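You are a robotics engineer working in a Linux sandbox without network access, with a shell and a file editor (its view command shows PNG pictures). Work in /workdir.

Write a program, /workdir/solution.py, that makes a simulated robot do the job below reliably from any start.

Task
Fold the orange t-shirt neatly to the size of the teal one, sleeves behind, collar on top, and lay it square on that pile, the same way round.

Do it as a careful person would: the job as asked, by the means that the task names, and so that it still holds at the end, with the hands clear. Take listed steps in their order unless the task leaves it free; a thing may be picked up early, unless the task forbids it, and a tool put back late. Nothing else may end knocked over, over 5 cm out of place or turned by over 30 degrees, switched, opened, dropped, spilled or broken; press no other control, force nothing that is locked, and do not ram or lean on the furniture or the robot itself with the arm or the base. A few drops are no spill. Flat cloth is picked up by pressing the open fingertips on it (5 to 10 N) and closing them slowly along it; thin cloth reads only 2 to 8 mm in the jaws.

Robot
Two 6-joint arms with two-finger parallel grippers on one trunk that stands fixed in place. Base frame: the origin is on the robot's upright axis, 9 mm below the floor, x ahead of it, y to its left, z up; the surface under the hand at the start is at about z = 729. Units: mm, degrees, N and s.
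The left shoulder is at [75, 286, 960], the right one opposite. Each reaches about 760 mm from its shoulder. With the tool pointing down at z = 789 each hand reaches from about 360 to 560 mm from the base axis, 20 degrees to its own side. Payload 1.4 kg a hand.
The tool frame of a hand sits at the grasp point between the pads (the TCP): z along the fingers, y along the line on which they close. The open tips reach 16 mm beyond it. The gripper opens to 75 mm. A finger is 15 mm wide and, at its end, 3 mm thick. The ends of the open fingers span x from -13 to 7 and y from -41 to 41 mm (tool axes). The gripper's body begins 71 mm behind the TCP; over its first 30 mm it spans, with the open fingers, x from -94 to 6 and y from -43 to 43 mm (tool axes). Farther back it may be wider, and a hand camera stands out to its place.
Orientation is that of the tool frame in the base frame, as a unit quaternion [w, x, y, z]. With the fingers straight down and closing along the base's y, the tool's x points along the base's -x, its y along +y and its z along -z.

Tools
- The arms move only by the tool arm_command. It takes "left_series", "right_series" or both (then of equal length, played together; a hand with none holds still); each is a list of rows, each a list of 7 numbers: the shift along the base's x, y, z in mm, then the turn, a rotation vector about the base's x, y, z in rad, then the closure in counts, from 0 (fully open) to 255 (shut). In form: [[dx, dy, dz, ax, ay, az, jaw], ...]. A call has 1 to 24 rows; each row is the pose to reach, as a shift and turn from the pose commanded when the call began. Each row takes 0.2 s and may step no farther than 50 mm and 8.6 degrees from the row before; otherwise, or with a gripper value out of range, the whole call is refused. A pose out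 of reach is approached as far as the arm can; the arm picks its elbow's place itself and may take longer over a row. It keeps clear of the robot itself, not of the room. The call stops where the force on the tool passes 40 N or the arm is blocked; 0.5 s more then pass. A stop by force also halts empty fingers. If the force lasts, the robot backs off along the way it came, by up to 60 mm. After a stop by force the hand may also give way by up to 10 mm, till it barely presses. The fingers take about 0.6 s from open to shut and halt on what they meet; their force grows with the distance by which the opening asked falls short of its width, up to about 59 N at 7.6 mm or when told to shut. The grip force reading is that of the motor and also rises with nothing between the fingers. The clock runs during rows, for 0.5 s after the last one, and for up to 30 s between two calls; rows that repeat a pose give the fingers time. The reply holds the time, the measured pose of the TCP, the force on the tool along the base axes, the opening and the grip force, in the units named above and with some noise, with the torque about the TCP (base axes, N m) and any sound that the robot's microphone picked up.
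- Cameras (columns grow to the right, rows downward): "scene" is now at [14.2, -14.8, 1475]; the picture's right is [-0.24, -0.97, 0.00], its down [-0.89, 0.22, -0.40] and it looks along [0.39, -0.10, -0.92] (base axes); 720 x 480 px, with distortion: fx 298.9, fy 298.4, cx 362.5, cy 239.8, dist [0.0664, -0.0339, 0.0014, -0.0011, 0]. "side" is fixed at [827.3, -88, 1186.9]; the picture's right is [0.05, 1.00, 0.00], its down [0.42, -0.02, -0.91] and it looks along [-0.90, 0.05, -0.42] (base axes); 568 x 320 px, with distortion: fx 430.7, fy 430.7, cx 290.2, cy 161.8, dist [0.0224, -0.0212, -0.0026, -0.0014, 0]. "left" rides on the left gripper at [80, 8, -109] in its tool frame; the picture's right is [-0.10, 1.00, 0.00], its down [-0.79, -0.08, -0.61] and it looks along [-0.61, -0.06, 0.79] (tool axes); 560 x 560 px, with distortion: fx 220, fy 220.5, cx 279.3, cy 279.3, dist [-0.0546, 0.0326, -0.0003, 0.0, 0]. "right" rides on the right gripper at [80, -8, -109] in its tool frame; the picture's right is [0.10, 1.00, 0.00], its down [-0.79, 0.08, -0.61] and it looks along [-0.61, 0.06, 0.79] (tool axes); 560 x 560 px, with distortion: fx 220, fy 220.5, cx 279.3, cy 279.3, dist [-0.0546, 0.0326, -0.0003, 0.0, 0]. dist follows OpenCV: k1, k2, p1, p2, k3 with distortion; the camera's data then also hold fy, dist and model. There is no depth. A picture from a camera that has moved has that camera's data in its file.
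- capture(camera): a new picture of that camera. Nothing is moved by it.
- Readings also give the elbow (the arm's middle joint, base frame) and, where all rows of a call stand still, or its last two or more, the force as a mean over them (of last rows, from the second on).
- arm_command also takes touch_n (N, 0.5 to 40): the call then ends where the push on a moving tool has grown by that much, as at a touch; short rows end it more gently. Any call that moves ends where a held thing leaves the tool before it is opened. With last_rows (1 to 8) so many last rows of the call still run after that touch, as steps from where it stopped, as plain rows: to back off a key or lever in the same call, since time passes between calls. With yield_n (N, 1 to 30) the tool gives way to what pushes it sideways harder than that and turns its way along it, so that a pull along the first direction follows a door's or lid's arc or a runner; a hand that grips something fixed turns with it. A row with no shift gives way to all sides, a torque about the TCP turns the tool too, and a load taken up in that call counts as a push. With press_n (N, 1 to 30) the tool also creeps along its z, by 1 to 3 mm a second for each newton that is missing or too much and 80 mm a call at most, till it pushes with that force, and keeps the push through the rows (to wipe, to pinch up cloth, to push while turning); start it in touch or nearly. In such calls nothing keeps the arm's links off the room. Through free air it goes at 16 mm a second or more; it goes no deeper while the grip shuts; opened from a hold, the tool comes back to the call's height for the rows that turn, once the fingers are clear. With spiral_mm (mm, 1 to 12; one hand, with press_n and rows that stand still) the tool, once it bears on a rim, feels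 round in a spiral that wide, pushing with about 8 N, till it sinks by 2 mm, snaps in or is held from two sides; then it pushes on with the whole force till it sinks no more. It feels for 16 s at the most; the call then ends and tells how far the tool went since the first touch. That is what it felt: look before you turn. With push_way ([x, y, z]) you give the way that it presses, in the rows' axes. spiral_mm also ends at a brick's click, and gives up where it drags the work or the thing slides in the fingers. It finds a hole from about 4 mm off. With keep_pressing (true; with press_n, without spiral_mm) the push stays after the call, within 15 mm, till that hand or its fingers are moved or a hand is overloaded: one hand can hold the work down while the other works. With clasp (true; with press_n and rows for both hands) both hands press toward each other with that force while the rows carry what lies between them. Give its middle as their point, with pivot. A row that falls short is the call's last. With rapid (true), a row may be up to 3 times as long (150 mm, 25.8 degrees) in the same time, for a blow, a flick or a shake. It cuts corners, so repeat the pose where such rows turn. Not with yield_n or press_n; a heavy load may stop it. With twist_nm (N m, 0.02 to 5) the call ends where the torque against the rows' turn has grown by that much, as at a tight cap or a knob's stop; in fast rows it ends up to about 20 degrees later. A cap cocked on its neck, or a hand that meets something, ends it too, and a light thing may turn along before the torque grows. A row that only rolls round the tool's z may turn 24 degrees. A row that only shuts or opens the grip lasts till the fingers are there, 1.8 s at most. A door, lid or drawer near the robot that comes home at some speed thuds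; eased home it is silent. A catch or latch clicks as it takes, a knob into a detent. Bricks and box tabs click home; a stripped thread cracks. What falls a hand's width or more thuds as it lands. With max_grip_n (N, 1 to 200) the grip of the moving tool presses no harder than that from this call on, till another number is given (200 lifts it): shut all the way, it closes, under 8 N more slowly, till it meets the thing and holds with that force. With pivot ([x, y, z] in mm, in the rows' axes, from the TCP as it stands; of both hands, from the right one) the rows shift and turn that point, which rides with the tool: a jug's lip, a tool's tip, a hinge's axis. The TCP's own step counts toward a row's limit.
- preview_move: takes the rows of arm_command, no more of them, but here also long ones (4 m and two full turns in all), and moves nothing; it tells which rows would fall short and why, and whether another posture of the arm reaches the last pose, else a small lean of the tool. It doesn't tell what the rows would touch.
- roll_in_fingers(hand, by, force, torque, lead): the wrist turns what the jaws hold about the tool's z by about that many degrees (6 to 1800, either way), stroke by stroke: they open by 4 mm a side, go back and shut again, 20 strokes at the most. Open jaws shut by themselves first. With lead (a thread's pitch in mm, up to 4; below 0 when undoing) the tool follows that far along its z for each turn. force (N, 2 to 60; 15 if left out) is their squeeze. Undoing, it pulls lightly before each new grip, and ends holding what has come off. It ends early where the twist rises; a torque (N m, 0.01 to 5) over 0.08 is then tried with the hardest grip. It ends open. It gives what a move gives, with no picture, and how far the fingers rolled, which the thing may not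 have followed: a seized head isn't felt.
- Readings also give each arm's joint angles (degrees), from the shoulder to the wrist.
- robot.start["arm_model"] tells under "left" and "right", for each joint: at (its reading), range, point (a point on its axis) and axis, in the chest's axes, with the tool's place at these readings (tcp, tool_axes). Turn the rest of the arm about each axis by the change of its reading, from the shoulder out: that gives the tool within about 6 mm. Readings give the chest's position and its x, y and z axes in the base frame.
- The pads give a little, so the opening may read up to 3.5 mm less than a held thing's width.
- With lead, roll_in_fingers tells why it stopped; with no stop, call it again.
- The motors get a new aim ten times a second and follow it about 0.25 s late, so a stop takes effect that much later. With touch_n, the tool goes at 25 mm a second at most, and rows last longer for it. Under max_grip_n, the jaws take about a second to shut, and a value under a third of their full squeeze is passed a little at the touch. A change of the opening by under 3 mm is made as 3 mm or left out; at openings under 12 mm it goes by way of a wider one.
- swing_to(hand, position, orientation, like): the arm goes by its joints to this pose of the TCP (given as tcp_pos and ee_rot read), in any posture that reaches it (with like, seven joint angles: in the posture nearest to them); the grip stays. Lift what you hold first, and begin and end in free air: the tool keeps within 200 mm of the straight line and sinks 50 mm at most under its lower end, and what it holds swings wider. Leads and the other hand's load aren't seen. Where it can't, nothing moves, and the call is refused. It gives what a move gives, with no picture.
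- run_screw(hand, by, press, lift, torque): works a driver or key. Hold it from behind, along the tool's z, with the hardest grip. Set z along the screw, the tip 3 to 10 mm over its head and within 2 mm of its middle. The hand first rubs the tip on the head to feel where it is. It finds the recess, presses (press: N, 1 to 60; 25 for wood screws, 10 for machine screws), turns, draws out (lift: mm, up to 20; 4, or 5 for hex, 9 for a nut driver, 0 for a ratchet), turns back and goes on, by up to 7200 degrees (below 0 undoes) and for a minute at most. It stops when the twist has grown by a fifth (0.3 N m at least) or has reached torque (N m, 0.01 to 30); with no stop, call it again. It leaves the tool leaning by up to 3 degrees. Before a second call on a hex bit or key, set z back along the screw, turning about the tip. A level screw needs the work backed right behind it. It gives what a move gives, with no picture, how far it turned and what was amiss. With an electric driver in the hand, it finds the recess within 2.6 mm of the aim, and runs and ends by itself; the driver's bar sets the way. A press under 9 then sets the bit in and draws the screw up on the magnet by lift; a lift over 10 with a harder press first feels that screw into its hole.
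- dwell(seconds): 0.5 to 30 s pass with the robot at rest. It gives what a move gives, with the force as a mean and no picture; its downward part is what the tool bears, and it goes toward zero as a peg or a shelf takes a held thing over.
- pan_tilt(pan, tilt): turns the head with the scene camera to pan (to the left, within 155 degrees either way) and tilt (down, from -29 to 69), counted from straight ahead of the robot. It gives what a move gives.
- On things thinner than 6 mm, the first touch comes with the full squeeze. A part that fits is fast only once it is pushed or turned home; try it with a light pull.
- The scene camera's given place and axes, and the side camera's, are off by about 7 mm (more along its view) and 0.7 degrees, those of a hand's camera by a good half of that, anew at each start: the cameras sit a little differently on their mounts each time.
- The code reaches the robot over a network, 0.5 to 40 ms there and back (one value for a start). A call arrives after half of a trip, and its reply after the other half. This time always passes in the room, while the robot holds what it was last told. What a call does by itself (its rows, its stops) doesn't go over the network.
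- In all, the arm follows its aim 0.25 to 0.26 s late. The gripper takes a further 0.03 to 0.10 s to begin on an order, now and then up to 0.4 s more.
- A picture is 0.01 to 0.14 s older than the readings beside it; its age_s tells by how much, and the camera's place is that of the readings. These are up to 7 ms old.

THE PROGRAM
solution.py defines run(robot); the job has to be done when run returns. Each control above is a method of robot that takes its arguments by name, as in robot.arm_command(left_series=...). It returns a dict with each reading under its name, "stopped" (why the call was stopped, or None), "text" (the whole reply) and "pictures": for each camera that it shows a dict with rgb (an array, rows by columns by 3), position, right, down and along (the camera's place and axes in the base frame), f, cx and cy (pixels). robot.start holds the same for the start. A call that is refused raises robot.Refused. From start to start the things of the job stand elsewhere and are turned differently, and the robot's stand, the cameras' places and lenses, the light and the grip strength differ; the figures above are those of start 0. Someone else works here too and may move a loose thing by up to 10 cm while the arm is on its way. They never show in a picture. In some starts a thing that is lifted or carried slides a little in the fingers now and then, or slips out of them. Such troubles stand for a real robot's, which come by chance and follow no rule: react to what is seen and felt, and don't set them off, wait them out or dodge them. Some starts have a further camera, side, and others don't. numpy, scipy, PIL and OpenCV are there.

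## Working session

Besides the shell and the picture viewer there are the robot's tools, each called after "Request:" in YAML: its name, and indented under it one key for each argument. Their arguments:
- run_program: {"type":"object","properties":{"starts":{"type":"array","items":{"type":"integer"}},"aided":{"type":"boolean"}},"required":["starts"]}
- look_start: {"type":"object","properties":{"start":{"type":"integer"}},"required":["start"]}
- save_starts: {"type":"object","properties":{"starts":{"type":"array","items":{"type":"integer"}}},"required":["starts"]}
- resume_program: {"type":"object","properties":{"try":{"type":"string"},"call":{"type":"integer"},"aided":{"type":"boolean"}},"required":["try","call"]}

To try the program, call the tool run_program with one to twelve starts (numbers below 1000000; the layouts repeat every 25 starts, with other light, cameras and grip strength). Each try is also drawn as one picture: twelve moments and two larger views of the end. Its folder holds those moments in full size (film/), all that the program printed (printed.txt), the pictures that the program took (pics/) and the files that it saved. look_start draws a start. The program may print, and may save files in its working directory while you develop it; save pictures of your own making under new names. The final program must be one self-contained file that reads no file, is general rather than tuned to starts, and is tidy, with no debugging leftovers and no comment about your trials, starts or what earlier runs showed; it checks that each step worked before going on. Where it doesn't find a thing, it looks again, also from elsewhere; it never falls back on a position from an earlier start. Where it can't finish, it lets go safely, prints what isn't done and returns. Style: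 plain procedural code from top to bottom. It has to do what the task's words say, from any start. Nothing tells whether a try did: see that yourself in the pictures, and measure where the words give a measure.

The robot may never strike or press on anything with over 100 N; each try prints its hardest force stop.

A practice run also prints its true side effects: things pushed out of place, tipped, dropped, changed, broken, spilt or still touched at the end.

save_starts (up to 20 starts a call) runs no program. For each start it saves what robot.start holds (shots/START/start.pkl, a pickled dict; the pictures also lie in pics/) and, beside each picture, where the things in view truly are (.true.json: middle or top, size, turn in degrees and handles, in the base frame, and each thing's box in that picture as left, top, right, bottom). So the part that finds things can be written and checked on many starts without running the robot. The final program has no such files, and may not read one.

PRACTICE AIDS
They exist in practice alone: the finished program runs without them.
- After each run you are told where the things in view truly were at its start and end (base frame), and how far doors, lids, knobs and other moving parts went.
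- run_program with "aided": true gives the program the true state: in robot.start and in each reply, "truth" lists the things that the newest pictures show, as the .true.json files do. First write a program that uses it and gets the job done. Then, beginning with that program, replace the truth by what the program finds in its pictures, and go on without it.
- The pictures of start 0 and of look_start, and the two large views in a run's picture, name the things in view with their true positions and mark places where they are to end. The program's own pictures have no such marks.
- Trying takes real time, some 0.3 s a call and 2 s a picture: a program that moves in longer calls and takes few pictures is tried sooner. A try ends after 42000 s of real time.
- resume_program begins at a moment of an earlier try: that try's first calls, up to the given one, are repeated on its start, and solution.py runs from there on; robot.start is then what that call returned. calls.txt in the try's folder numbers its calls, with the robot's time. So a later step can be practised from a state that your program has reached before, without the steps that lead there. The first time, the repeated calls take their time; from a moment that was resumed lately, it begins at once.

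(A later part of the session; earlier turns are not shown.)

```bash
cd /workdir/runs; for d in 07[0-9]_start* 08*_start*; do n=${d##*start}; m=$((n%25)); if [ $m = 16 ] || [ $m = 19 ] || [ $m = 20 ]; then if [ -f $d/log.txt ]; then c=$(grep -c "PLAN packet" $d/log.txt); if [ $c -gt 0 ]; then echo "== $d ($m)"; grep -E "PLAN (packet|pile|top|faults|push)|leant" $d/log.txt | sed -E 's/([0-9]{2})\.[0-9]+/\1/g; s/ +/ /g' | cut -c1-140; fi; fi; fi; done 2>/dev/null
```

```text
== 070_start420 (20)
PLAN pile [654 78 35 ] [571 387 35 ] 11 {'left': array([28, 10])}
PLAN packet 206 207 7 [642 39 328] [-253 17 -66] right 1
PLAN packet 202 214 2 [441 186 390] [-17 -61 -5.1 ] right 1
PLAN packet 201 224 3 [441 188 392] [-15 -61 -2.95] right 1
PLAN pile [583 390 39] [491 -36 35] 6 {'left': array([-18, -23 ])}
PLAN packet 201 222 3 [434 189 395] [ -0.77 -85 1.38] right 1
== 075_start441 (16)
PLAN pile [685 -24 20] [ 610. -200. 20] 109 {'right': array([-40., -65.])}
PLAN packet 201 220 3 [597 80 326] [-98 -36 -53] right 1
PLAN pile [ 619 -206 15] [535 -79 20] 20 {'right': array([20., 0.])}
PLAN packet 195 224 4 [589 235 382 ] [21 43 -7.3 ] right 1
PLAN packet 194 225 5 [567 198 391] [0.61 4.38 1.55] right 1
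PLAN top 211 219 4 [548 -76 26] [ 6.49 -4.61 8.19]
PLAN top 210 225 4 [551 -72 26] [ 5.76 -12 7.59]
PLAN pile [545 -77 29] [ 635. -225. 29] 21 {'right': array([-20., 0.])}
PLAN packet 189 218 9 [596 66 325] [-111 -42 -54] right 1
PLAN pile [ 649 -223 28] [535 -79 20] 21 {'right': array([20., 0.])}
PLAN packet 179 228 9 [589 212 380] [27 -6.9 -0.26] right 1
PLAN packet 180 228 10 [612 189 380] [-2.57 5.86 0.45] right 1
PLAN top 197 222 8 [543 -77 20] [ 9.2 -1.51 10]
PLAN top 196 230 8 [549 -71. 21] [ 5.35 -14 8.91]
PLAN push [549 -71. 21] [ 3.46 -144 1.09] 0 right
PLAN top 198 227 11 [684 -20 18] [ 4.7 -6.86 11 ]
== 075_start445 (20)
PLAN pile [656 77 35] [ 635. -150. 35] 160 {'right': array([-40., -65.])}
PLAN pile [ 605 -113 54] [ 635. -150. 35] 35 {'right': array([-40., -25.])}
PLAN packet 194 221 5 [595 137 334] [-143 35 -61] right 1
PLAN pile [ 621 -147 47] [492 -38 35] 13 {'right': array([40., 0.])}
PLAN packet 192 223 4 [464 260 397] [29 1.16 -0.29] right 1
PLAN packet 192 222 5 [480 235 399] [-0.4 -1.14 1.72] right 1
PLAN top 205 222 4 [500 -36 38] [12 -3.54 15]
PLAN top 205 227 4 [503 -32 39] [ 10 -13 13]
PLAN pile [503 -35 37] [ 660. -175. 37] 62 {'right': array([ 20., -25.])}
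PLAN packet 193 220 8 [583 103 331] [-164 6.42 -63] right 1
PLAN pile [ 665 -168 43] [492 -38 35] 41 {'right': array([ 40., -25.])}
PLAN packet 194 223 7 [462 262 398] [ 50 -26 7.63] right 1
PLAN packet 193 222 7 [510 232 385] [-0.15 -0.27 -4.82] right 1
PLAN top 205 217 5 [493 -38 31] [12 -0.11 11]
PLAN top 205 225 5 [493 -37 32] [10 -4.32 10]
PLAN push [493 -37 32] [ 0.48 -199 -3.05] 1 right
PLAN top 204 221 9 [658 61 29] [12 -4.59 11]
== 076_start466 (16)
PLAN pile [684 -24 20] [ 610. -200. 20] 108 {'right': array([-40., -65.])}
PLAN packet 182 214 10 [578 88 328] [-81 -57 -51] right 1
PLAN pile [ 616 -208 15] [534 -79 20 ] 19 {'right': array([20., 0.])}
PLAN packet 179 218 6 [607 238 379] [43 32 -4.25] right 1
PLAN packet 182 218 3 [600 188 390] [0.32 6.22 7.09] right 1
PLAN packet 181 219 4 [595 187 384] [1.47 1.91 1.1 ] right 1
PLAN top 189 216 3 [541 -85 21] [ 7.84 16 5.97]
PLAN top 189 224 4 [541 -86 20] [ 8.89 13 6.47]
PLAN push [541 -86 20] [ -9.57 -155 0.77] 0 right
PLAN top 189 225 5 [674 -22 24] [ 6.77 16 5.7 ]
== 076_start470 (20)
PLAN pile [652 77 35] [ 660. -175. 35] 165 {'right': array([-40., -65.])}
PLAN pile [ 625 -129 58] [ 660. -175. 35] 59 {'right': array([-20., -25.])}
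PLAN packet 204 219 8 [582 102 330] [-163 1.49 -65] right 1
PLAN pile [ 654 -169 43] [489 -38 35] 23 {'right': array([40., 0.])}
PLAN packet 196 223 6 [463 261 395 ] [ 41 -11 -0.13] right 1
PLAN packet 197 220 6 [497 235 397] [-0.31 2.61 1.87] right 1
PLAN top 207 214 4 [500 -41 33] [14. 2.47 10]
PLAN top 206 223 4 [501 -40 34] [13 -4.01 8.79]
PLAN push [501 -40 34] [ -8.88 -191 -0.64] 2 right
== 077_start491 (16)
PLAN pile [683 -24 20] [ 660. -250. 20] 130 {'right': array([-40., -65.])}
PLAN packet 198 212 7 [603 64 322] [-113 -39 -57] right 1
PLAN pile [ 670 -255 16] [533 -79 20] 30 {'right': array([ 40., -25.])}
PLAN packet 188 222 8 [610 236 383] [35 37 -1.1 ] right 1
PLAN packet 188 221 7 [593 191 384] [2. 2.84 0.37] right 1
PLAN top 192 223 5 [540 -78 23] [-8.44 8.53 -0.36]
PLAN top 193 231 4 [546 -76 23 ] [-8.82 -4.84 -0.38]
PLAN push [546 -76 23 ] [ -1.32 -146 3.48] 1 right
PLAN top 192 232 5 [685 -30 20 ] [-8.48 2.25 -1.01]
== 077_start495 (20)
PLAN pile [655 77 35] [ 660. -175. 35] 168 {'right': array([-40., -65.])}
PLAN pile [ 623 -133 60] [ 660. -175. 35] 61 {'right': array([-20., -25.])}
PLAN packet 193 220 6 [586 70 332] [-190 -16 -62] right 1
PLAN pile [ 652 -176 46] [491 -37 35] 19 {'right': array([40., 0.])}
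PLAN packet 195 219 5 [460 259 395] [ 36 -15 -1.41] right 1
PLAN packet 198 219 5 [494 242 400] [2.62 1.32 4.35] right 1
PLAN top 206 217 3 [501 -35 34] [-7.26 11 -0.08]
PLAN top 205 223 3 [509 -31 36] [-4.88 -2.93 -1.98]
PLAN push [509 -31 36] [ -5.08 -181 1.73] 1 right
PLAN top 203 223 2 [657 57 25 ] [-7.03 2.84 0.29]
== 078_start544 (19)
PLAN pile [711 158 33] [585. 600. 33] 124 {'left': array([40., 0.])}
PLAN packet 194 220 13 [601 84 322] [-224 -128 -70] left 1
PLAN pile [584 570 31] [578 70 33] 27 {'left': array([-20., -25.])}
PLAN packet 188 218 16 [250 485 395 ] [ 301 -140 -5.89] left 1
PLAN packet 184 221 25 [558 355 402]
PLAN pile [588 82 41] [360. 300. 41] 8 {'left': array([40., 0.])}
== 078_start569 (19)
PLAN pile [713 158 33] [585. 600. 33] 126 {'left': array([40., 0.])}
PLAN packet 187 225 12 [606 100 327 ] [-213 -77 -66] left 1
PLAN pile [583 571 35] [546 48 33] 22 {'left': array([-20., -25.])}
PLAN packet 182 222 12 [246 491 395] [ 309 -166 0.26] left 1
PLAN packet 185 222 15 [562 338 395] [3.23 6.14 0.42] left 1
PLAN top 195 216 7 [561 57. 31] [10 11 15. ]
PLAN top 187 220 9 [562 58 32] [12 5.55 8.86]
PLAN top 190 226 7 [563 58 31] [12 0.99 8.57]
PLAN push [563 58 31] [ -0.65 -180 -1.57] 9 left
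== 078_start594 (19)
PLAN pile [716 159 33] [610. 575. 33] 132 {'left': array([ 40., -25.])}
PLAN packet 198 230 10 [620 110 332] [-212 -102 -61] left 1
PLAN pile [608 548 26] [582 70 33] 30 {'left': array([-20., -25.])}
PLAN packet 186 231 6 [269 446 401] [ 265 -165 0.83] left 1
PLAN packet 194 229 12 [570 356 399] [ 1.3 5.47 -0.69] left 1
PLAN top 209 220 6 [600 76 37] [ 4.61 9.85 13]
PLAN top 208 227 4 [599 77 37] [ 2.79 7.34 13]
PLAN push [599 77 37] [ -3.79 -142 4.03] 8 left
== 078_start619 (19)
PLAN pile [ 302 -362 -56] [ 323 -396 -56] 0 {'right': array([ 0., 30.])}
PLAN packet 182 226 13 [624 -30 20] [ 233 -277 76] right 1
PLAN packet 189 231 14 [ 597 -385 -57 ] [12 2.02 -1.22] right 1
PLAN top 183 228 9 [ 307 -387 -55] [7.11 9.58 0.09]
PLAN top 184 235 7 [ 314 -391 -55] [ 3.58 -2.76 1.06]
PLAN top 184 235 7 [ 314 -391 -55] [ 3.5 -2.92 1.06]
== 081_start720 (20)
PLAN pile [654 77 35] [510. 500. 35] 54 {'left': array([40., 0.])}
PLAN packet 198 224 7 [586 3.34 329] [-246. -54 -65] right 1
PLAN pile [503 479 27] [490 -37 34] 16 {'left': array([0., 0.])}
PLAN pile [502 -18 39] [490 -37 34] 12 {'right': array([ 0., -25.])}
PLAN packet 208 224 5 [ 691 -197 400 ] [-470 -80 5.18] right 1
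PLAN packet 201 226 10 [740 -59 373] [-386 39 -21] right 1
PLAN packet 218 207 9 [486 250 436]
PLAN pile [486 -40 35] [ 635. -150. 35] 48 {'right': array([20., 0.])}
== 081_start744 (19)
PLAN pile [713 158 33] [610. 575. 33] 128 {'left': array([ 40., -25.])}
PLAN packet 205 215 15 [611 77 310] [-235 -125 -82] left 1
PLAN pile [600 563 18] [579 70 33] 36 {'left': array([-20., -25.])}
PLAN pile [591 82 43] [579 70 33] 12 {'left': array([ 0., -25.])}
PLAN pile [588 81 45] [579 70 33] 13 {'left': array([ 0., -25.])}
PLAN pile [587 79 45 ] [579 70 33] 14 {'left': array([ 0., -25.])}
PLAN packet 188 214 13 [267 447 399 ] [ 261 -117 -5.8 ] left 1
PLAN packet 195 221 4 [534 354 409 ] [6.81 3.04 4.49] left 1
PLAN top 197 216 3 [586 79 45] [15 10 0.87]
PLAN top 197 216 5 [586 79 45] [ 4.24 -4.99 0.14]
PLAN top 199 227 6 [586 79 45] [ 4.11 -9.43 -0.28]
PLAN faults [12. 10. 10. 0. 6. 10. 7. 0.] 2
PLAN top 199 227 6 [586 79 45] [ 4.21 -9.39 -0.26]
PLAN push [586 79 45] [ 3.95 -148 11] 8 left
PLAN top 197 226 5 [586 79 45] [-24 134 -10]
PLAN top 197 226 5 [708 160 35] [ 4.16 -9.24 -0.31]
PLAN faults [10. 10. 9. 0. 5. 2. 6. 0.] 5
== 082_start720 (20)
PLAN pile [654 78 35] [510. 500. 35] 54 {'left': array([40., 0.])}
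PLAN packet 204 224 6 [586 15 327] [-236 -47 -67] right 1
PLAN pile [501 478 26] [490 -36 35] 16 {'left': array([0., 0.])}
PLAN packet 207 226 11 [ 698 -200 403] [-492 -138 -0.6 ] right 1
PLAN packet 207 228 8 [782 -20 405] [-419 46 1.81] right 1
#165 t343 arm_c n24 | l [574 225 759] F[0 0 4] w74 !! the left forearm leant on something, up to 17 N
PLAN packet 216 217 9 [547 284 374]
PLAN pile [460 76 83] [ 635. -125. 83] 49 {'right': array([20., 0.])}
== 082_start741 (16)
PLAN pile [683 -24 19] [ 660. -300. 19] 131 {'right': array([-40., -65.])}
PLAN packet 201 222 3 [592 62 320] [-111 -11 -59] right 1
PLAN pile [ 670 -303 18] [495 -92 20] 30 {'right': array([ 40., -25.])}
PLAN packet 200 225 3 [565 221 377] [33 36 -7.43] right 1
PLAN packet 200 225 3 [546 176 385] [0.97 0.02 0.11] right 1
PLAN top 219 221 5 [501 -93 25] [ 0.1 11 -1.6 ]
PLAN top 217 229 3 [501 -93 25] [ 0.49 6.05 -2.75]
PLAN faults [30. 16. 16. 3. 3. 18. 7. 0.] 2
PLAN top 217 229 3 [501 -93 25] [ 0.41 6.14 -2.55]
PLAN push [501 -93 25] [ -2.95 -194 5.16] 0 right
PLAN top 217 229 3 [501 -93 25] [ 0.2 19 -4.18]
PLAN push [513 -88 23] [ -1.78 -181 3.53] 0 right
PLAN top 217 229 4 [513 -88 23] [-0. 16 -3.44]
PLAN push [522 -84 22] [ -1.47 -171 2.63] 0 right
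PLAN top 218 227 4 [522 -84 22] [ 2.8 171 2.36]
```

```bash
cd /workdir/dev; cat d_steps.py; cat f2.sh; sed -n 1,60p fake2.py
```

```text
# ---------------------------------------------------------------- getting to know the place

def search(job, find):
    """Looks for something, turning the head if it doesn't show straight ahead. Gives it and the picture."""
    for pan, tilt in [(0, 60), (-35, 60), (35, 60), (0, 45), (-70, 55), (70, 55)]:
        if job["head"] != (pan, tilt):
            job["reply"] = job["robot"].pan_tilt(pan=pan, tilt=tilt)
            job["head"] = (pan, tilt)
        picture = look(job)
        found = find(job, picture)
        if found is not None:
            break
    return found, picture


def see_pile(job):
    pile, picture = search(job, find_pile)
    if pile is None:
        raise LookupError("the pile of folded shirts was not found")
    return pile, picture


def see_shirt(job, height=6.0):
    """The outline of the shirt, taken to lie this high, and the picture. Also notes where the pile is now."""
    outline, picture = search(job, lambda job, picture: find_shirt(job, picture, height))
    if outline is None:
        raise LookupError("the orange t-shirt was not found")
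    if not shut_hands(job) and depth_in(outline, job["pile"][:2]) < -40:
        pile = find_pile(job, picture)
        if pile is not None:
            if np.linalg.norm(pile - job["pile"]) > 10:
                job["plans"] = None
            job["pile"] = pile
    return outline, picture


def feel_table(job, outline):
    """Finds the table's height by lowering a hand on a bare spot until it is held up."""
    spots = every(np.arange(320, 561, 20), np.arange(-500, 501, 20))
    room = np.minimum(free_room(job, spots), [-depth_in(outline, spot) for spot in spots])
    costs = np.array([abs(reach_of(hand, spots) - 440) + 5 * over(100, room) for hand in HANDS])
    which, k = np.unravel_index(costs.argmin(), costs.shape)
    hand, spot = HANDS[which], spots[k]
    rot = tool_rot(heading(spot - BASE[hand][:2]), 15)
    travel(job, {hand: stance_at(above(job, spot, 140), rot, 30)})
    play(job, {hand: [stance_at(above(job, spot, height), rot, 30) for height in (100, 65, 45, 36, 28, 20, 12)]})
    for start in range(4, -60, -16):
        play(job, {hand: [stance_at(above(job, spot, height), rot, 30) for height in (start, start - 8)]})
        reached = tip_of(measured(job, hand))[2]
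        if job["reply"]["stopped"] or reached > tip_of(job["aim"][hand])[2] + 12:
            job["table_z"] = reached - 5
            let_go(job, [hand])
            return
    let_go(job, [hand])
    raise LookupError("the table's top was not felt")


def calibrate_camera(job, outline):
    """Finds how the scene camera sits on its mount by showing it the fingertips over the table."""
    sightings = []
    for x, y, yaw in [(400, 580, 35), (340, 350, 10), (570, 290, 0), (490, 110, 0), (310, 130, 0)]:
        places = {hand: np.array([x, SIDE[hand] * y]) for hand in HANDS}
        rots = {hand: tool_rot(SIDE[hand] * yaw, np.interp(x, [400, 570], [0, 15])) for hand in HANDS}
        high = {hand: stance_at(above(job, places[hand], 145), rots[hand], 75) for hand in HANDS}
        travel(job, high)
        picture = look(job)
        sightings += [find_fingertip(picture, *measured(job, hand), -SIDE[hand]) for hand in HANDS]
        low = {hand: stance_at(above(job, places[hand], 70), rots[hand], 75)
               for hand in HANDS if depth_in(outline, places[hand]) < -70}
        if low:
            play(job, {hand: line(high[hand], low[hand], 3) for hand in low})
            picture = look(job)
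            sightings += [find_fingertip(picture, *measured(job, hand), -SIDE[hand]) for hand in low]
            travel(job, high)
    park(job)
    tips, pixels, scores = map(np.array, zip(*sightings))
    weights = np.clip(scores - 0.5, 0, 1)[:, None]

    def misses(fix):
        return np.r_[(weights * (project(corrected(picture, fix), tips) - pixels)).ravel(),
                     fix / [6, 6, 10, 0.6, 0.6, 0.6]]

    job["camera_fix"] = least_squares(misses, np.zeros(6), loss="soft_l1").x


def survey(job):
    """Finds the pile, the table and its height."""
    for calibrated in (False, True):
        job["pile"], picture = see_pile(job)
        job["table"], job["home"] = find_table(job, picture), job["pile"]
        if not calibrated:
            outline, _ = see_shirt(job)
            feel_table(job, outline)
            calibrate_camera(job, outline)


# ---------------------------------------------------------------- spreading the shirt out

def turned_grips(grips, hands, pose):
    """The grips' orientations, set upright, once they are side by side in the pose's frame, the first on the left."""
    first, second = (grips[hand][0] for hand in hands)
    turn = pose[2] + 90 - heading(first - second)
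    return {hand: tool_rot(heading(rot[:, 1]) - 90 + turn) for hand, (_, rot) in grips.items()}


def lift_taut(job, grips, height):
    """Lifts two grips over the table and draws them apart until the cloth is taut. Gives their span, or None."""
    left, right = (grips[hand][0] for hand in HANDS)
    span = np.linalg.norm(left - right) - 15
    poses = every(np.arange(400, 561, 20), np.arange(-120, 121, 20), np.arange(-20, 21, 5))
    edge = sum(over(60 + outside_box(placed([u, 0], poses), job["table"], TABLE_SIZE)) for u in (-220, 0, 220))
    pose = poses[np.argmin(edge + np.linalg.norm((poses - [460, 0, 0]) * [1, 1, 4], axis=-1) ** 2 / 150)]
    raised = {hand: [(above(job, place, rise), rot) for rise in (60, 160)] for hand, (place, rot) in grips.items()}
    rots = turned_grips(grips, HANDS, pose)
    for hand in HANDS:
        raised[hand].append((above(job, placed([SIDE[hand] * span / 2, 0], pose), height), rots[hand]))
    holding = carry(job, raised, [35, 55, 70])
    while holding and span < 600:
        reached = np.linalg.norm(tip_of(measured(job, "left")) - tip_of(measured(job, "right")))
        if span - reached > 22:
            return reached - 0.35 * (span - reached)
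        span += 40
        rots = {hand: job["aim"][hand][1] for hand in HANDS}
        holding = follow(job, pose, {hand: [(SIDE[hand] * span / 2, 0, height)] for hand in HANDS}, rots, [40])
    return None


def trail_out(job, hand):
    """Lifts the shirt by one hand and, keeping hold, lays it drawn out so that the other hand can reach its end."""
    route = [(0, 330, 560), (0, 400, 500), (0, 40, 70), (0, 0, 40)]
    cost = (route_cost({hand: route}) + 2 * ground_cost(job, every([-50, 50], [0, 150, 300, 450]))
            + route_cost({hand: 2 * route[-1:], OTHER[hand]: [(0, 320), (0, 450)]}))
    pose = LAY_POSES[cost.argmin()]
    tip, rot = tip_of(job["aim"][hand]), tool_rot(heading(pose[:2] - BASE[hand][:2]), 15)
    rise = (*local(tip[:2], pose), max(200, height_of(job, hand)))
    job["down"] = pose[2]
    if not follow(job, pose, {hand: [rise] + route}, {hand: rot}, [50, 70, 30, 55, 25]):
        let_go(job, [hand])


def set_down(job):
    """After a slip or a stop: lays down what is still held and parks the arms."""
    holding = [hand for hand in HANDS if holds(job, hand)][:1]
    idle = [hand for hand in HANDS if hand not in holding]
    if not holding:
        let_go(job, shut_hands(job) or HANDS)
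        return
    let_go(job, idle)
    trail_out(job, holding[0])


def hanging_outline(job, span):
    """The outline of the hanging shirt: x down from the hands, y toward the left one."""
    left, right = (tip_of(measured(job, hand)) for hand in HANDS)
    middle, (drop, across) = (left + right) / 2, np.moveaxis(GRID, -1, 0)
    view = resample(look(job), middle[:2] + across[..., None] * unit(left - right)[:2], middle[2] - drop)
    mask = is_orange(view) & (drop > 0) & (drop < 430) & (abs(across) < span / 2 + 50)
    outline = largest_outline(ndimage.binary_opening(mask, iterations=8), 15000)
    return every([0, 330], [-150, 150])[[0, 1, 3, 2]] if outline is None else outline


def corner_grips(job, outline):
    """Grips on two far-apart corners, by preference on such as hung low before; or None."""
    spots = [(corner + (bite(job) + 6) * inward, heading(inward)) for corner, inward in find_corners(outline)]
    spots = [spot for spot in spots if firm_ground(job, spot[0])]
    down = np.zeros(2) if job["down"] is None else way(job["down"])

    def length(pair):
        return np.linalg.norm(pair[0][0] - pair[1][0])

    pairs = list(itertools.combinations(spots, 2))
    pairs = [pair for pair in pairs if length(pair) > np.clip(0.75 * max(map(length, pairs)), 150, 250)]
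    pairs.sort(key=lambda pair: length(pair) + max(place @ down for place, _ in pair), reverse=True)
    return next(filter(None, (grips_for(job, pair, 0.3) for pair in pairs)), None)


def lower_grips(job, outline, kept):
    """Grips on what hung lowest before the shirt was laid down, or None; and whether they may be on the hem."""
    if job["down"] is None or job["misses"] > 3:
        return None, False
    corners = lower_corners(outline, job["down"])
    if len(corners) + len(kept) != 2:
        return None, False
    if kept:
        (held, _), = kept.values()
        corners = outline[[np.argmax(outline @ way(job["down"]) + np.linalg.norm(outline - held, axis=-1))]]
        near = outline[np.linalg.norm(outline - corners, axis=-1) < 45]
        inwards, orders = heading(near.mean(0) - corners - 3 * way(job["down"])), [[OTHER[hand] for hand in kept]]
    else:
        inwards, orders = heading(corners[0] - corners[-1]) - np.array([135, 45]), itertools.permutations(HANDS)
    spots = list(zip(corners + (bite(job) + 8) * way(inwards), inwards))
    cost, grips = cheapest(choose_grips(job, dict(zip(hands, spots)), 0.3) for hands in orders)
    if cost > OUT_OF_REACH or not all(firm_ground(job, place) for place, _ in spots):
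        return None, False
    return grips, not kept and max(bulge(outline, corners)) < 30


def due_to_let_go(job):
    """The hands that have kept their hold through the last two lays."""
    return [hand for hand in HANDS if job["keepers"][-2:] == [hand, hand]]


def plan_open_lay(job, span, outline):
    """The pose and the routes by which the hanging shirt is laid flat with its lower corners within reach."""
    drop, choices = outline[:, 0].max(), []
    profile = [(drop + 45, drop + 70), (drop + 35, drop + 25), (60, 55), (30, 18), (0, 12)]
    footprint = np.r_[outline[::len(outline) // 20 + 1], every([60, 180], [-70, 70]), [(0, span / 2), (0, -span / 2)]]
    for hands in itertools.permutations(HANDS):
        to_frame = np.array([[0, 1], [SIDE[hands[0]], 0]])
        routes = side_by_side(hands, span, profile)
        corners = 1.05 * farthest(outline, [-40, 40]) @ to_frame
        cost = (route_cost(routes) + 8 * ground_cost(job, footprint @ to_frame)
                + 2 * route_cost({hands[int(u < 0)]: [(u, v)] for u, v in corners})
                + sum(3 * over(80, free_room(job, placed(corner, LAY_POSES))) for corner in corners))
        for hand in due_to_let_go(job):
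            lowest = corners[corners[:, 1].argmax()]
            cost += 2 * route_cost({hand: [lowest], OTHER[hand]: routes[OTHER[hand]][-1:]}, 120)
        choices.append((cost.min(), LAY_POSES[cost.argmin()], routes))
    return cheapest(choices)[1:]


def lay_open(job, grips, span):
    """Lays the hanging shirt flat. If only one corner hung low, the hand that is farther from it keeps its hold."""
    pose, routes = plan_open_lay(job, span, hanging_outline(job, span))
    if not follow(job, pose, routes, turned_grips(grips, routes, pose), [60, 20, 50, 30, 20]):
        set_down(job)
        return
    corners, keeper = lower_corners(see_shirt(job)[0], pose[2]), None
    if len(corners) == 1:
        keeper = max(HANDS, key=lambda hand: np.linalg.norm(placed(routes[hand][-1], pose) - corners[0]))
        if keeper in due_to_let_go(job):
            keeper = OTHER[keeper]
    print("PLAN open", pose, corners.ravel(), keeper)
    job["keepers"].append(keeper)
    job["down"] = pose[2]
    let_go(job, [hand for hand in HANDS if hand != keeper])


def draw_nearer(job, outline):
    """Takes the outermost bit of the shirt that one hand can reach and trails it out between the arms."""
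    middle = outline.mean(0)
    edges = sorted(outline[::8], key=lambda place: -np.linalg.norm(place - middle))
    for deeper, edge in itertools.product((6, 40), edges):
        inward = unit(middle - edge)
        place = edge + (bite(job) + deeper) * inward
        grips = firm_ground(job, place) and grips_for(job, [(place, heading(inward))], 0.3)
        if grips:
            if pinch(job, grips):
                trail_out(job, *grips)
            return


def take_by_hem(job):
    """Lifts the shirt by its hem and gives the grips and their span; or spreads it out further and gives None."""
    outline, _ = see_shirt(job)
    print("STEP")
    kept = {hand: (tip_of(job["aim"][hand])[:2], job["aim"][hand][1]) for hand in shut_hands(job)}
    grips, by_hem = lower_grips(job, outline, kept)
    if kept and not grips:
        let_go(job, kept)
        return None
    grips = grips or corner_grips(job, outline)
    if not grips or (len(job["keepers"]) > 4 and not by_hem and not kept):
        job["keepers"] = []
        draw_nearer(job, outline)
    elif pinch(job, grips):
        grips.update(kept)
        job["down"] = None
        span = lift_taut(job, grips, 500 if by_hem else 480)
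        if span is None:
            set_down(job)
        elif by_hem and 230 < span < 330:
            job["keepers"] = []
            return grips, min(span, 292)
        else:
            lay_open(job, grips, span)
    return None
#!/bin/bash
cd /workdir/dev; export OMP_NUM_THREADS=1; python3 fake2.py "$1[::2]" > /tmp/fa.txt 2>&1 & python3 fake2.py "$1[1::2]" > /tmp/fb.txt 2>&1; wait; if grep -q Traceback /tmp/fa.txt; then tail -8 /tmp/fa.txt; else cat /tmp/fa.txt /tmp/fb.txt | sed 's/, /,/g' | sort -n; fi
"""dry run of the folding steps on a kinematic robot with synthetic outlines"""
exec(open('S.py').read())
L=pickle.load(open('layouts.pkl','rb')); _print=print
def print(*a,**k): pass
class R:
    def __init__(r): r.p={h:(*pose_for(h,[SIDE[h]*62,0,100,70,0,0]),32) for h in HANDS}; r.reset()
    def reset(r): r.room=999; r.lim=99; r.dev=0
    def rep(r):
        d={'text':'','stopped':None}
        for h,(p,Rm,g) in r.p.items():
            x,y,z,w=Rotation.from_matrix(Rm).as_quat(); d.update({h+'_tcp_pos':p,h+'_ee_rot':[w,x,y,z],h+'_wrist_force':[0,0,8],h+'_grip_width':max(g,7)})
        return d
    def arm_command(r,rapid=False,**k):
        B={h:arm_balls(h,*r.p[h][:2]) for h in HANDS}
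        for h in HANDS:
            if h+'_series' in k:
                rows=np.array(k[h+'_series']); p,Rm,g=r.p[h]; Rs=Rotation.from_rotvec(rows[:,3:6]).as_matrix()@Rm
                jr=joint_room(h,p+rows[:,:3],Rs); r.lim=min(r.lim,jr.min()); B[h]=arm_balls(h,p+rows[:,:3],Rs); r.p[h]=(p+rows[-1,:3],Rs[-1],75*(1-rows[-1,6]/255))
        r.room=min(r.room,room_between(*B.values()).min()); return r.rep()
def dense(P): P=np.asarray(P,float); return np.vstack([np.linspace(a,b,int(np.linalg.norm(a-b)/2)+2)[:-1] for a,b in zip(P,np.roll(P,-1,0))])
top=[(0,-12),(29,-9),(47,0),(62,-15)]; FULL=top+[(140,-40),(252,-93),(198,-177),(150,-172),(151,-428)]; NARROW=top+[(90,-23),(84,-428)]
def shape(a,b): return np.vstack([a,np.array(b)[::-1]*[-1,1]])
W={}
see_shirt=lambda job,h=0:(dense(placed(W["shape"],W["pose"])),None); seq=lambda *a:0
_slide=slide
def slide(job,marks,poses,height=8,push=.3):
    _slide(job,marks,poses,height,push); W['n']+=1 if push<1 else 10
    if push<1: W['pose']=poses[-1]
see_pile=lambda job:(job['pile'],None); look=lambda j:0; edge_beside=creasing=stray_teal=collar_offset=lambda *a:0
_d=draw_onto_pile
def draw_onto_pile(job,*a): _d(job,*a); W['pose']=shifted(job['pile'],(15,15) if len(a[-1])>4 else (0,0)); return True
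_cg=choose_grips
def choose_grips(*a): r=_cg(*a); W['c'].append(int(r[0])); return r
_lg=let_go
def let_go(job,hands,*a): W['t']=[int(np.degrees(np.arccos(-.99999*job['aim'][h][1][2,2]))) for h in hands]; _lg(job,hands,*a)
def rep(n): _print('| %s c%s r%.0f j%.0f'%(n,W['c'][:2],r.room,r.lim),end=' '); r.reset(); W['c']=[]
see_shirt=lambda job,h=0:(dense(placed(W["shape"],W["pose"])),{'position':np.array([14,0,1475.])}); collar_mark=lambda *a:.3
_ls=lay_side
def lay_side(job,grips,hands,side,b):
    _ls(job,grips,hands,side,b); rep('S1'+'ta'[hands!=HANDS]); W.update(shape=shape(*[FULL,NARROW][::side]),pose=np.r_[placed([-side*230,90],b),b[2]-side*95]); return True
for n in eval(sys.argv[1]):
    r=R(); job=dict(L[n],robot=r,reply=r.rep(),aim=dict(r.p),adrift=set(),misses=0,plans=None,home=L[n]['pile']); W.update(c=[],n=0)
    _,hands,keeper,a=cheapest((cost+choose_side_lay(job,hands,keeper,FRONT)[0]+150*(hands!=HANDS),hands,keeper,pose) for (hands,keeper),(cost,pose) in plan_lays(job)[0].items())
    _print('%2d'%n,'ta'[hands!=HANDS],keeper[0],end=' ')
    grips=choose_grips(job,{h:(placed([s*145,-310],a),a[2]-s*45) for h,s in zip(hands,(1,-1))},.3)[1]; W['c']=[]
    for h in HANDS: r.p[h]=job['aim'][h]=stance_at(above(job,grips[h][0],220),grips[h][1],0)
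    W.update(shape=shape(FULL,FULL),pose=np.r_[placed([0,-25],a),a[2]]); lay=fold_first_side(job,grips,hands,keeper,a,FRONT if hands==HANDS else BACK)
    col=lay and fold_second_side(job,*lay); rep('S2')
    W.update(shape=shape(NARROW,NARROW)); f=col and fold_in_half(job,W['pose'][2]); rep('H')
    if f is not None: W.update(shape=FOLDED_SHAPE,pose=np.r_[placed([0,-345],W["pose"]),f],n=0); _print(W["pose"].astype(int),end=""); _print(lay_on_pile(job,f),W['n'],end=''); push_home(job); rep('T')
    _print(flush=True)
```

```bash
cd /workdir/runs; n=$(grep -n "PLAN faults" 082_start741/log.txt | head -1 | cut -d: -f1); tail -n +$n 082_start741/log.txt | grep -v capture | cut -c1-260; head -12 082_start741/log.txt | cut -c1-250
```

```text
PLAN faults [30. 16. 16.  3.  3. 18.  7.  0.] 2
#175 t381.1 arm_c n12 | r [478 -66 886] F[-6 -5  0] w74.4
CLOSE T [501.31 -93.87  25.28] 57.0
#177 t384.1 arm_c n12 | l [186 540 999] F[2 3 1] w75.0 | r [ 186 -538  997] F[ 1 -3  2] w74.4
TRUTH {'orange t-shirt': {'centre': [503.0, -100.0, 766.0], 'corners': [[633.0, -148.0, 778.0], [554.0, 44.0, 760.0], [377.0, -47.0, 766.0], [453.0, -222.0, 762.0]], 'top_z': 788.0, 'own_corners': [[569.0, -8.0, 765.0], [610.0, -84.0, 766.0], [484.0, -88.0, 76
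<< lies_neatly False
>> push_home
PLAN top 217 229 3 [501.31 -93.87  25.28] [ 0.41  6.14 -2.55]
PLAN push [501.31 -93.87  25.28] [  -2.95 -194.8     5.16] 0 right
#179 t386.8 arm_c n10 | r [ 347 -139  857] F[1 0 1] w74.4
PILE MOVED folded blue t-shirt [500.0, -95.0, 724.0] [512.0, -89.0, 724.0] -68.0 -69.0
PILE MOVED folded teal t-shirt [503.0, -97.0, 745.0] [515.0, -91.0, 745.0] -65.0 -67.0
#180 t390.8 arm_c n24 | r [ 386 -125  735] F[0 1 0] w74.4 !! stopped in row 15 (right hand): the force on the tool passed its limit at 48 N (the readings are from after the stop); the commanded pose is now the measured one
#181 t391.6 arm_c n1 | r [ 386 -125  735] F[0 1 1] w74.4
#182 t393.1 arm_c n5 | r [ 362 -135  883] F[ 0 -1 -3] w74.4
#183 t395.8 arm_c n10 | l [186 540 999] F[0 1 1] w75.0 | r [ 186 -540  996] F[-3  3 -4] w74.4
#184 t396.5 swing n0 | r [ 186 -539  996] F[0 0 1] w74.4
PLAN top 217 229 3 [501.31 -93.87  25.28] [ 0.2  19.6  -4.18]
PLAN push [513.49 -88.16  23.65] [  -1.78 -181.4     3.53] 0 right
#186 t399.3 arm_c n10 | r [ 365 -139  857] F[1 0 1] w74.4
PILE MOVED folded blue t-shirt [512.0, -89.0, 724.0] [521.0, -84.0, 724.0] -69.0 -71.0
PILE MOVED folded teal t-shirt [515.0, -91.0, 745.0] [524.0, -88.0, 745.0] -67.0 -68.0
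#187 t403.6 arm_c n24 | r [ 397 -123  735] F[0 0 0] w74.4 !! stopped in row 16 (right hand): the force on the tool passed its limit at 41 N (the readings are from after the stop); the commanded pose is now the measured one
#188 t404.3 arm_c n1 | r [ 397 -123  735] F[0 1 1] w74.4
#189 t405.9 arm_c n5 | r [ 374 -132  886] F[-3  0 -3] w74.4
#190 t408.4 arm_c n10 | l [186 540 999] F[ 0 -1  0] w75.0 | r [ 185 -535  992] F[ 0  2 -3] w74.4
#191 t409.1 swing n0 | r [ 186 -538  996] F[ 0  2 -2] w74.4
PLAN top 217 229 4 [513.49 -88.16  23.65] [-0.   16.38 -3.44]
PLAN push [522.99 -84.35  22.75] [  -1.47 -171.17    2.63] 0 right
#193 t411.9 arm_c n10 | r [ 370 -138  860] F[0 0 3] w74.4
PILE MOVED folded blue t-shirt [521.0, -84.0, 724.0] [649.0, -35.0, 724.0] -71.0 -67.0
PILE MOVED folded teal t-shirt [524.0, -88.0, 745.0] [650.0, -36.0, 745.0] -68.0 -64.0
#194 t417.8 arm_c n24 | r [526 -75 742] F[-7 -2  3] w74.4
PILE MOVED folded blue t-shirt [649.0, -35.0, 724.0] [674.0, -22.0, 724.0] -67.0 -65.0
PILE MOVED folded teal t-shirt [650.0, -36.0, 745.0] [676.0, -22.0, 745.0] -64.0 -63.0
#195 t419.9 arm_c n8 | r [531 -73 770] F[ 6  2 -3] w74.4
#196 t420.6 arm_c n1 | r [531 -73 769] F[ 4  1 -2] w74.4
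#197 t422.0 arm_c n4 | r [510 -79 884] F[ 0 -1 -2] w74.4
#198 t424.3 arm_c n9 | l [186 540 998] F[0 0 0] w75.0 | r [ 186 -540 1001] F[ 0  2 -2] w74.4
PLAN top 218 227 4 [522.99 -84.35  22.75] [  2.8  171.58   2.36]
<< fold_and_stack the t-shirt does not lie neatly on the pile
Not done: the t-shirt does not lie neatly on the pile.
#1 t2.6 arm_c n10 | l [191 536 993] F[3 2 2] w75.0 | r [ 187 -536  993] F[ 2 -4  2] w75.0
#2 t3.9 pan_t n0
#3 capture scene ([[349.0, 122.0, 715.0], [396.0, 119.0, 715.0], [451.0, 79.0, 715.0], [338.0, 224.0, 715.0]], [433.0, 179.0, 715.0], 0.21, 816.0)
#4 capture scene ([[349.0, 122.0, 715.0], [396.0, 119.0, 715.0], [451.0, 79.0, 715.0], [338.0, 224.0, 715.0]], [433.0, 179.0, 715.0], 0.21, 816.0)
#5 t7.6 arm_c n7 | l [498 314 882] F[-8  0 -1] w30.4
#6 t9.5 arm_c n7 | l [496 317 759] F[-2  0  2] w30.4
#7 t10.4 arm_c n2 | l [497 317 743] F[1 0 1] w30.4
#8 t11.3 arm_c n2 | l [497 317 731] F[-2  0  6] w30.1
#9 t12.3 arm_c n2 | l [497 318 730] F[-8 -1 13] w30.1
#10 t13.2 arm_c n1 | l [496 321 730] F[-4  0 13] w40.0
#11 t15.1 arm_c n6 | l [483 321 889] F[ 0  0 -3] w40.3
#12 t16.8 arm_c n6 | l [189 542 997] F[2 4 2] w40.3 | r [ 187 -536  993] F[ 2 -2  1] w75.0
```

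```bash
cd /workdir/runs; for s in 713 738; do echo == $s; grep -E "PLAN (packet|pile|top|faults|push)" 082_start$s/log.txt | sed -E 's/([0-9]{2})\.[0-9]+/\1/g; s/ +/ /g' | cut -c1-160; n=$(grep -n "PLAN faults" 082_start$s/log.txt | head -1 | cut -d: -f1); tail -n +$n 082_start$s/log.txt | cut -c1-220; done; ls 082_start713; cat 082_start713/printed.txt | tail -5
```

```text
== 713
PLAN pile [ 216 -336 -12] [ 354 -362 -12] 1 {'right': array([ 0., 30.])}
PLAN packet 189 216 5 [615 -29 360 ] [161 40. 14] right 1
PLAN packet 190 216 3 [ 533 -175 343] [ 0.6 -5.31 -2.94] right 1
PLAN top 198 212 9 [ 335 -359 -13] [-6.94 8.74 2.79]
PLAN top 197 221 10 [ 335 -359 -13] [-6.48 2.66 2.44]
PLAN faults [10. 11. 11. 2. 10. 22. 7. 0.] 2
PLAN top 196 221 10 [ 335 -359 -13] [-6.6 2.82 2.47]
PLAN push [ 335 -359 -13] [ 3.84 121 -0.74] 14 right
PLAN top 203 167 8 [ 335 -359 -13] [-14 -65 6.63]
PLAN push [ 266 -351 -9.13] [-3.28 52 3.43] 14 right
PLAN top 203 166 8 [ 266 -351 -9.13] [-6.56 2.49 2.6 ]
PLAN push [ 266 -351 -8.99] [-3.27 52 3.56] 14 right
PLAN top 203 161 10 [ 266 -351 -8.99] [-6.76 1.94 2.25]
PLAN push [ 265 -351 -9.21] [-3.48 51 3.34] 14 right
PLAN top 203 164 6 [ 265 -351 -9.21] [-6.79 0.56 2.46]
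PLAN top 203 167 5 [ 263 -351 -9.22] [-6.71 1.58 2.59]
PLAN faults [60. 32. 15. 3. 5. 22. 7. 0.] 5
PLAN faults [10. 11. 11.  2. 10. 22.  7.  0.] 2
#218 t419.5 arm_c n7 | r [ 352 -338  896] F[-3  0  0] w74.8
#219 capture right ([[428.0, -359.0, 771.0], [400.0, -450.0, 775.0], [348.0, -355.0, 770.0], [308.0, -411.0, 788.0]], [421.0, -418.0, 777.0], 0.27, 802.0)
CLOSE T [ 335.49 -359.33  -13.29] 57.0
#220 t421.5 arm_c n7 | l [187 542 996] F[2 3 1] w23.8 | r [ 187 -540  998] F[ 2 -3  2] w74.8
TRUTH {'orange t-shirt': {'centre': [320.0, -373.0, 775.0], 'corners': [[215.0, -438.0, 764.0], [395.0, -480.0, 778.0], [451.0, -293.0, 763.0], [249.0, -266.0, 778.0]], 'top_z': 802.0, 'own_corners': [[428.0, -359.0, 771
<< lies_neatly True
>> push_home
#221 capture scene ([[428.0, -359.0, 771.0], [400.0, -450.0, 775.0], [348.0, -355.0, 770.0], [308.0, -411.0, 788.0]], [421.0, -418.0, 777.0], 0.27, 802.0)
PLAN top 196 221 10 [ 335.49 -359.33  -13.29] [-6.6   2.82  2.47]
PLAN push [ 335.49 -359.33  -13.29] [  3.84 121.64  -0.74] 14 right
#222 t423.9 arm_c n8 | r [ 474 -392  871] F[-10   2  -1] w74.8
PILE MOVED folded teal t-shirt [329.0, -361.0, 753.0] [238.0, -350.0, 753.0] -104.0 -99.0
PILE MOVED folded blue t-shirt [325.0, -359.0, 732.0] [240.0, -348.0, 732.0] -107.0 -103.0
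#223 t429.7 arm_c n24 | r [ 370 -365  750] F[-4  1  1] w74.8
#224 t430.8 arm_c n3 | r [ 375 -365  783] F[ 0 -1 -2] w74.8
#225 t431.6 arm_c n1 | r [ 375 -366  782] F[ 0  0 -2] w74.8
#226 t433.0 arm_c n4 | r [ 380 -367  899] F[-4  1 -2] w74.8
#227 t434.5 arm_c n5 | l [188 541 996] F[1 2 2] w23.8 | r [ 187 -544  992] F[ 4 -3  2] w74.8
#228 capture scene ([[334.0, -339.0, 771.0], [316.0, -432.0, 775.0], [255.0, -343.0, 770.0], [221.0, -401.0, 788.0]], [334.0, -398.0, 777.0], 0.27, 802.0)
PLAN top 203 167 8 [ 335.49 -359.33  -13.29] [-14.38 -65.33   6.63]
PLAN push [ 266.87 -351.35   -9.13] [-3.28 52.92  3.43] 14 right
#229 t436.6 arm_c n6 | r [ 401 -414  868] F[-3  0  0] w74.8
#230 t441.2 arm_c n19 | r [ 368 -406  781] F[-1 -1 -2] w74.8
#231 t442.0 arm_c n1 | r [ 368 -407  781] F[ 0  0 -3] w74.8
#232 t443.4 arm_c n4 | r [ 373 -408  897] F[-1  0 -2] w74.8
#233 t444.9 arm_c n5 | l [187 542 996] F[1 2 1] w23.8 | r [ 190 -540  995] F[ 1 -2  0] w74.8
#234 capture scene ([[333.0, -338.0, 771.0], [315.0, -431.0, 775.0], [253.0, -343.0, 770.0], [220.0, -401.0, 788.0]], [333.0, -398.0, 777.0], 0.27, 802.0)
PLAN top 203 166 8 [ 266.87 -351.35   -9.13] [-6.56  2.49  2.6 ]
PLAN push [ 266.53 -351.27   -8.99] [-3.27 52.57  3.56] 14 right
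#235 t447.0 arm_c n6 | r [ 399 -415  869] F[-3  0  0] w74.8
PILE MOVED folded teal t-shirt [237.0, -350.0, 753.0] [234.0, -349.0, 753.0] -99.0 -99.0
#236 t452.1 arm_c n21 | r [ 367 -406  784] F[ 0  0 -2] w74.8
#237 t452.8 arm_c n1 | r [ 367 -406  784] F[ 0  0 -2] w74.8
#238 t454.2 arm_c n4 | r [ 372 -408  901] F[ 1  0 -2] w74.8
#239 t455.8 arm_c n5 | l [187 542 996] F[2 4 2] w23.8 | r [ 189 -545  998] F[ 2 -1  0] w74.8
#240 capture scene ([[330.0, -338.0, 771.0], [312.0, -431.0, 775.0], [251.0, -342.0, 770.0], [217.0, -401.0, 788.0]], [330.0, -398.0, 777.0], 0.27, 802.0)
PLAN top 203 161 10 [ 266.53 -351.27   -8.99] [-6.76  1.94  2.25]
PLAN push [ 265.66 -351.29   -9.21] [-3.48 51.73  3.34] 14 right
#241 t457.9 arm_c n6 | r [ 399 -417  872] F[-6  3  0] w74.8
#242 t462.8 arm_c n20 | r [ 366 -408  782] F[ 1  0 -3] w74.8
#243 t463.5 arm_c n1 | r [ 366 -408  782] F[ 0  0 -2] w74.8
#244 t464.9 arm_c n4 | r [ 371 -408  900] F[-3  1 -1] w74.8
#245 t466.5 arm_c n5 | l [187 542 996] F[1 3 0] w23.8 | r [ 187 -541  995] F[ 3 -3  1] w74.8
#246 capture scene ([[330.0, -339.0, 771.0], [310.0, -432.0, 775.0], [250.0, -342.0, 770.0], [216.0, -401.0, 788.0]], [329.0, -398.0, 777.0], 0.27, 802.0)
PLAN top 203 164 6 [ 265.66 -351.29   -9.21] [-6.79  0.56  2.46]
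#247 capture scene ([[330.0, -339.0, 771.0], [310.0, -432.0, 775.0], [250.0, -342.0, 770.0], [216.0, -401.0, 788.0]], [329.0, -398.0, 777.0], 0.27, 802.0)
PLAN top 203 167 5 [ 263.4  -351.12   -9.22] [-6.71  1.58  2.59]
#248 capture scene ([[330.0, -339.0, 771.0], [310.0, -432.0, 775.0], [250.0, -342.0, 770.0], [216.0, -401.0, 788.0]], [329.0, -398.0, 777.0], 0.27, 802.0)
PLAN faults [60. 32. 15.  3.  5. 22.  7.  0.] 5
<< lies_neatly False
<< fold_and_stack the t-shirt does not lie neatly on the pile
#249 capture scene ([[330.0, -339.0, 771.0], [310.0, -432.0, 775.0], [250.0, -342.0, 770.0], [216.0, -401.0, 788.0]], [329.0, -398.0, 777.0], 0.27, 802.0)
Not done: the pile is not back in its place.
Not done: the t-shirt does not lie neatly on the pile.
== 738
PLAN pile [ 215 -336 -12] [ 353 -361 -12] 1 {'right': array([ 0., 30.])}
PLAN packet 179 219 4 [638 -25 359] [169 54 13] right 1
PLAN packet 181 218 3 [ 541 -174 344] [ 0.88 -2.68 -1.23] right 1
PLAN top 185 217 4 [ 337 -355 -14] [-4.39 10 0.4 ]
PLAN top 185 224 2 [ 337 -355 -14] [-5.11 4.3 -0.63]
PLAN faults [ 3. 6. 4. 1. 2. 22. 5. 0.] 2
PLAN top 185 225 3 [ 337 -355 -14] [-4.81 4.33 -0.57]
PLAN push [ 337 -355 -14] [ 7.32 123 -1.8 ] 14 right
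PLAN top 185 218 3 [ 337 -355 -14] [-27 -84 11]
PLAN top 185 218 3 [ 245 -355 -2.56] [-4.72 4.48 -0.52]
PLAN faults [ 9. 9. 4. 1. 3. 26. 4. 0.] 5
PLAN faults [ 3.  6.  4.  1.  2. 22.  5.  0.] 2
#239 t481.9 arm_c n7 | r [ 356 -334  900] F[-5 -1  1] w74.9
#240 capture right ([[402.0, -371.0, 781.0], [407.0, -420.0, 797.0], [346.0, -316.0, 778.0], [326.0, -405.0, 793.0]], [425.0, -408.0, 794.0], 0.26, 808.0)
CLOSE T [ 337.72 -355.27  -14.15] 57.0
#241 t483.9 arm_c n7 | l [188 543 994] F[2 2 2] w23.8 | r [ 188 -540  995] F[-1  1 -1] w74.9
TRUTH {'orange t-shirt': {'centre': [326.0, -359.0, 781.0], 'corners': [[212.0, -422.0, 773.0], [417.0, -453.0, 790.0], [442.0, -305.0, 779.0], [253.0, -255.0, 788.0]], 'top_z': 808.0, 'own_corners': [[402.0, -371.0, 781
<< lies_neatly True
>> push_home
#242 capture scene ([[402.0, -371.0, 781.0], [407.0, -420.0, 797.0], [346.0, -316.0, 778.0], [326.0, -405.0, 793.0]], [425.0, -408.0, 794.0], 0.26, 808.0)
PLAN top 185 225 3 [ 337.72 -355.27  -14.15] [-4.81  4.33 -0.57]
PLAN push [ 337.72 -355.27  -14.15] [  7.32 123.3   -1.8 ] 14 right
#243 t486.1 arm_c n7 | r [ 479 -381  879] F[-3  1 -1] w74.9
PILE MOVED folded teal t-shirt [331.0, -357.0, 759.0] [238.0, -358.0, 759.0] -105.0 -94.0
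PILE MOVED folded blue t-shirt [328.0, -356.0, 737.0] [239.0, -355.0, 737.0] -108.0 -98.0
#244 t491.8 arm_c n24 | r [ 380 -358  755] F[-3  1  1] w74.9
#245 t492.8 arm_c n2 | r [ 378 -358  788] F[ 2 -1 -2] w74.9
#246 t493.5 arm_c n1 | r [ 378 -358  788] F[ 0  0 -2] w74.9
#247 t494.9 arm_c n4 | r [ 383 -358  904] F[-2  1 -1] w74.9
#248 t496.6 arm_c n6 | l [188 543 994] F[1 3 1] w23.8 | r [ 190 -540  994] F[ 1 -3  2] w74.9
#249 capture scene ([[310.0, -358.0, 781.0], [324.0, -405.0, 797.0], [245.0, -314.0, 778.0], [241.0, -406.0, 793.0]], [339.0, -391.0, 794.0], 0.26, 808.0)
PLAN top 185 218 3 [ 337.72 -355.27  -14.15] [-27.07 -84.11  11.03]
#250 capture scene ([[310.0, -358.0, 781.0], [324.0, -405.0, 797.0], [245.0, -314.0, 778.0], [241.0, -406.0, 793.0]], [339.0, -391.0, 794.0], 0.26, 808.0)
PLAN top 185 218 3 [ 245.43 -355.96   -2.56] [-4.72  4.48 -0.52]
#251 capture scene ([[310.0, -358.0, 781.0], [324.0, -405.0, 797.0], [245.0, -314.0, 778.0], [241.0, -406.0, 793.0]], [339.0, -391.0, 794.0], 0.26, 808.0)
PLAN faults [ 9.  9.  4.  1.  3. 26.  4.  0.] 5
<< lies_neatly True
<< fold_and_stack None
The t-shirt lies folded on the pile.
calls.txt
film
film.png
log.txt
pics
printed.txt
solution.py
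```

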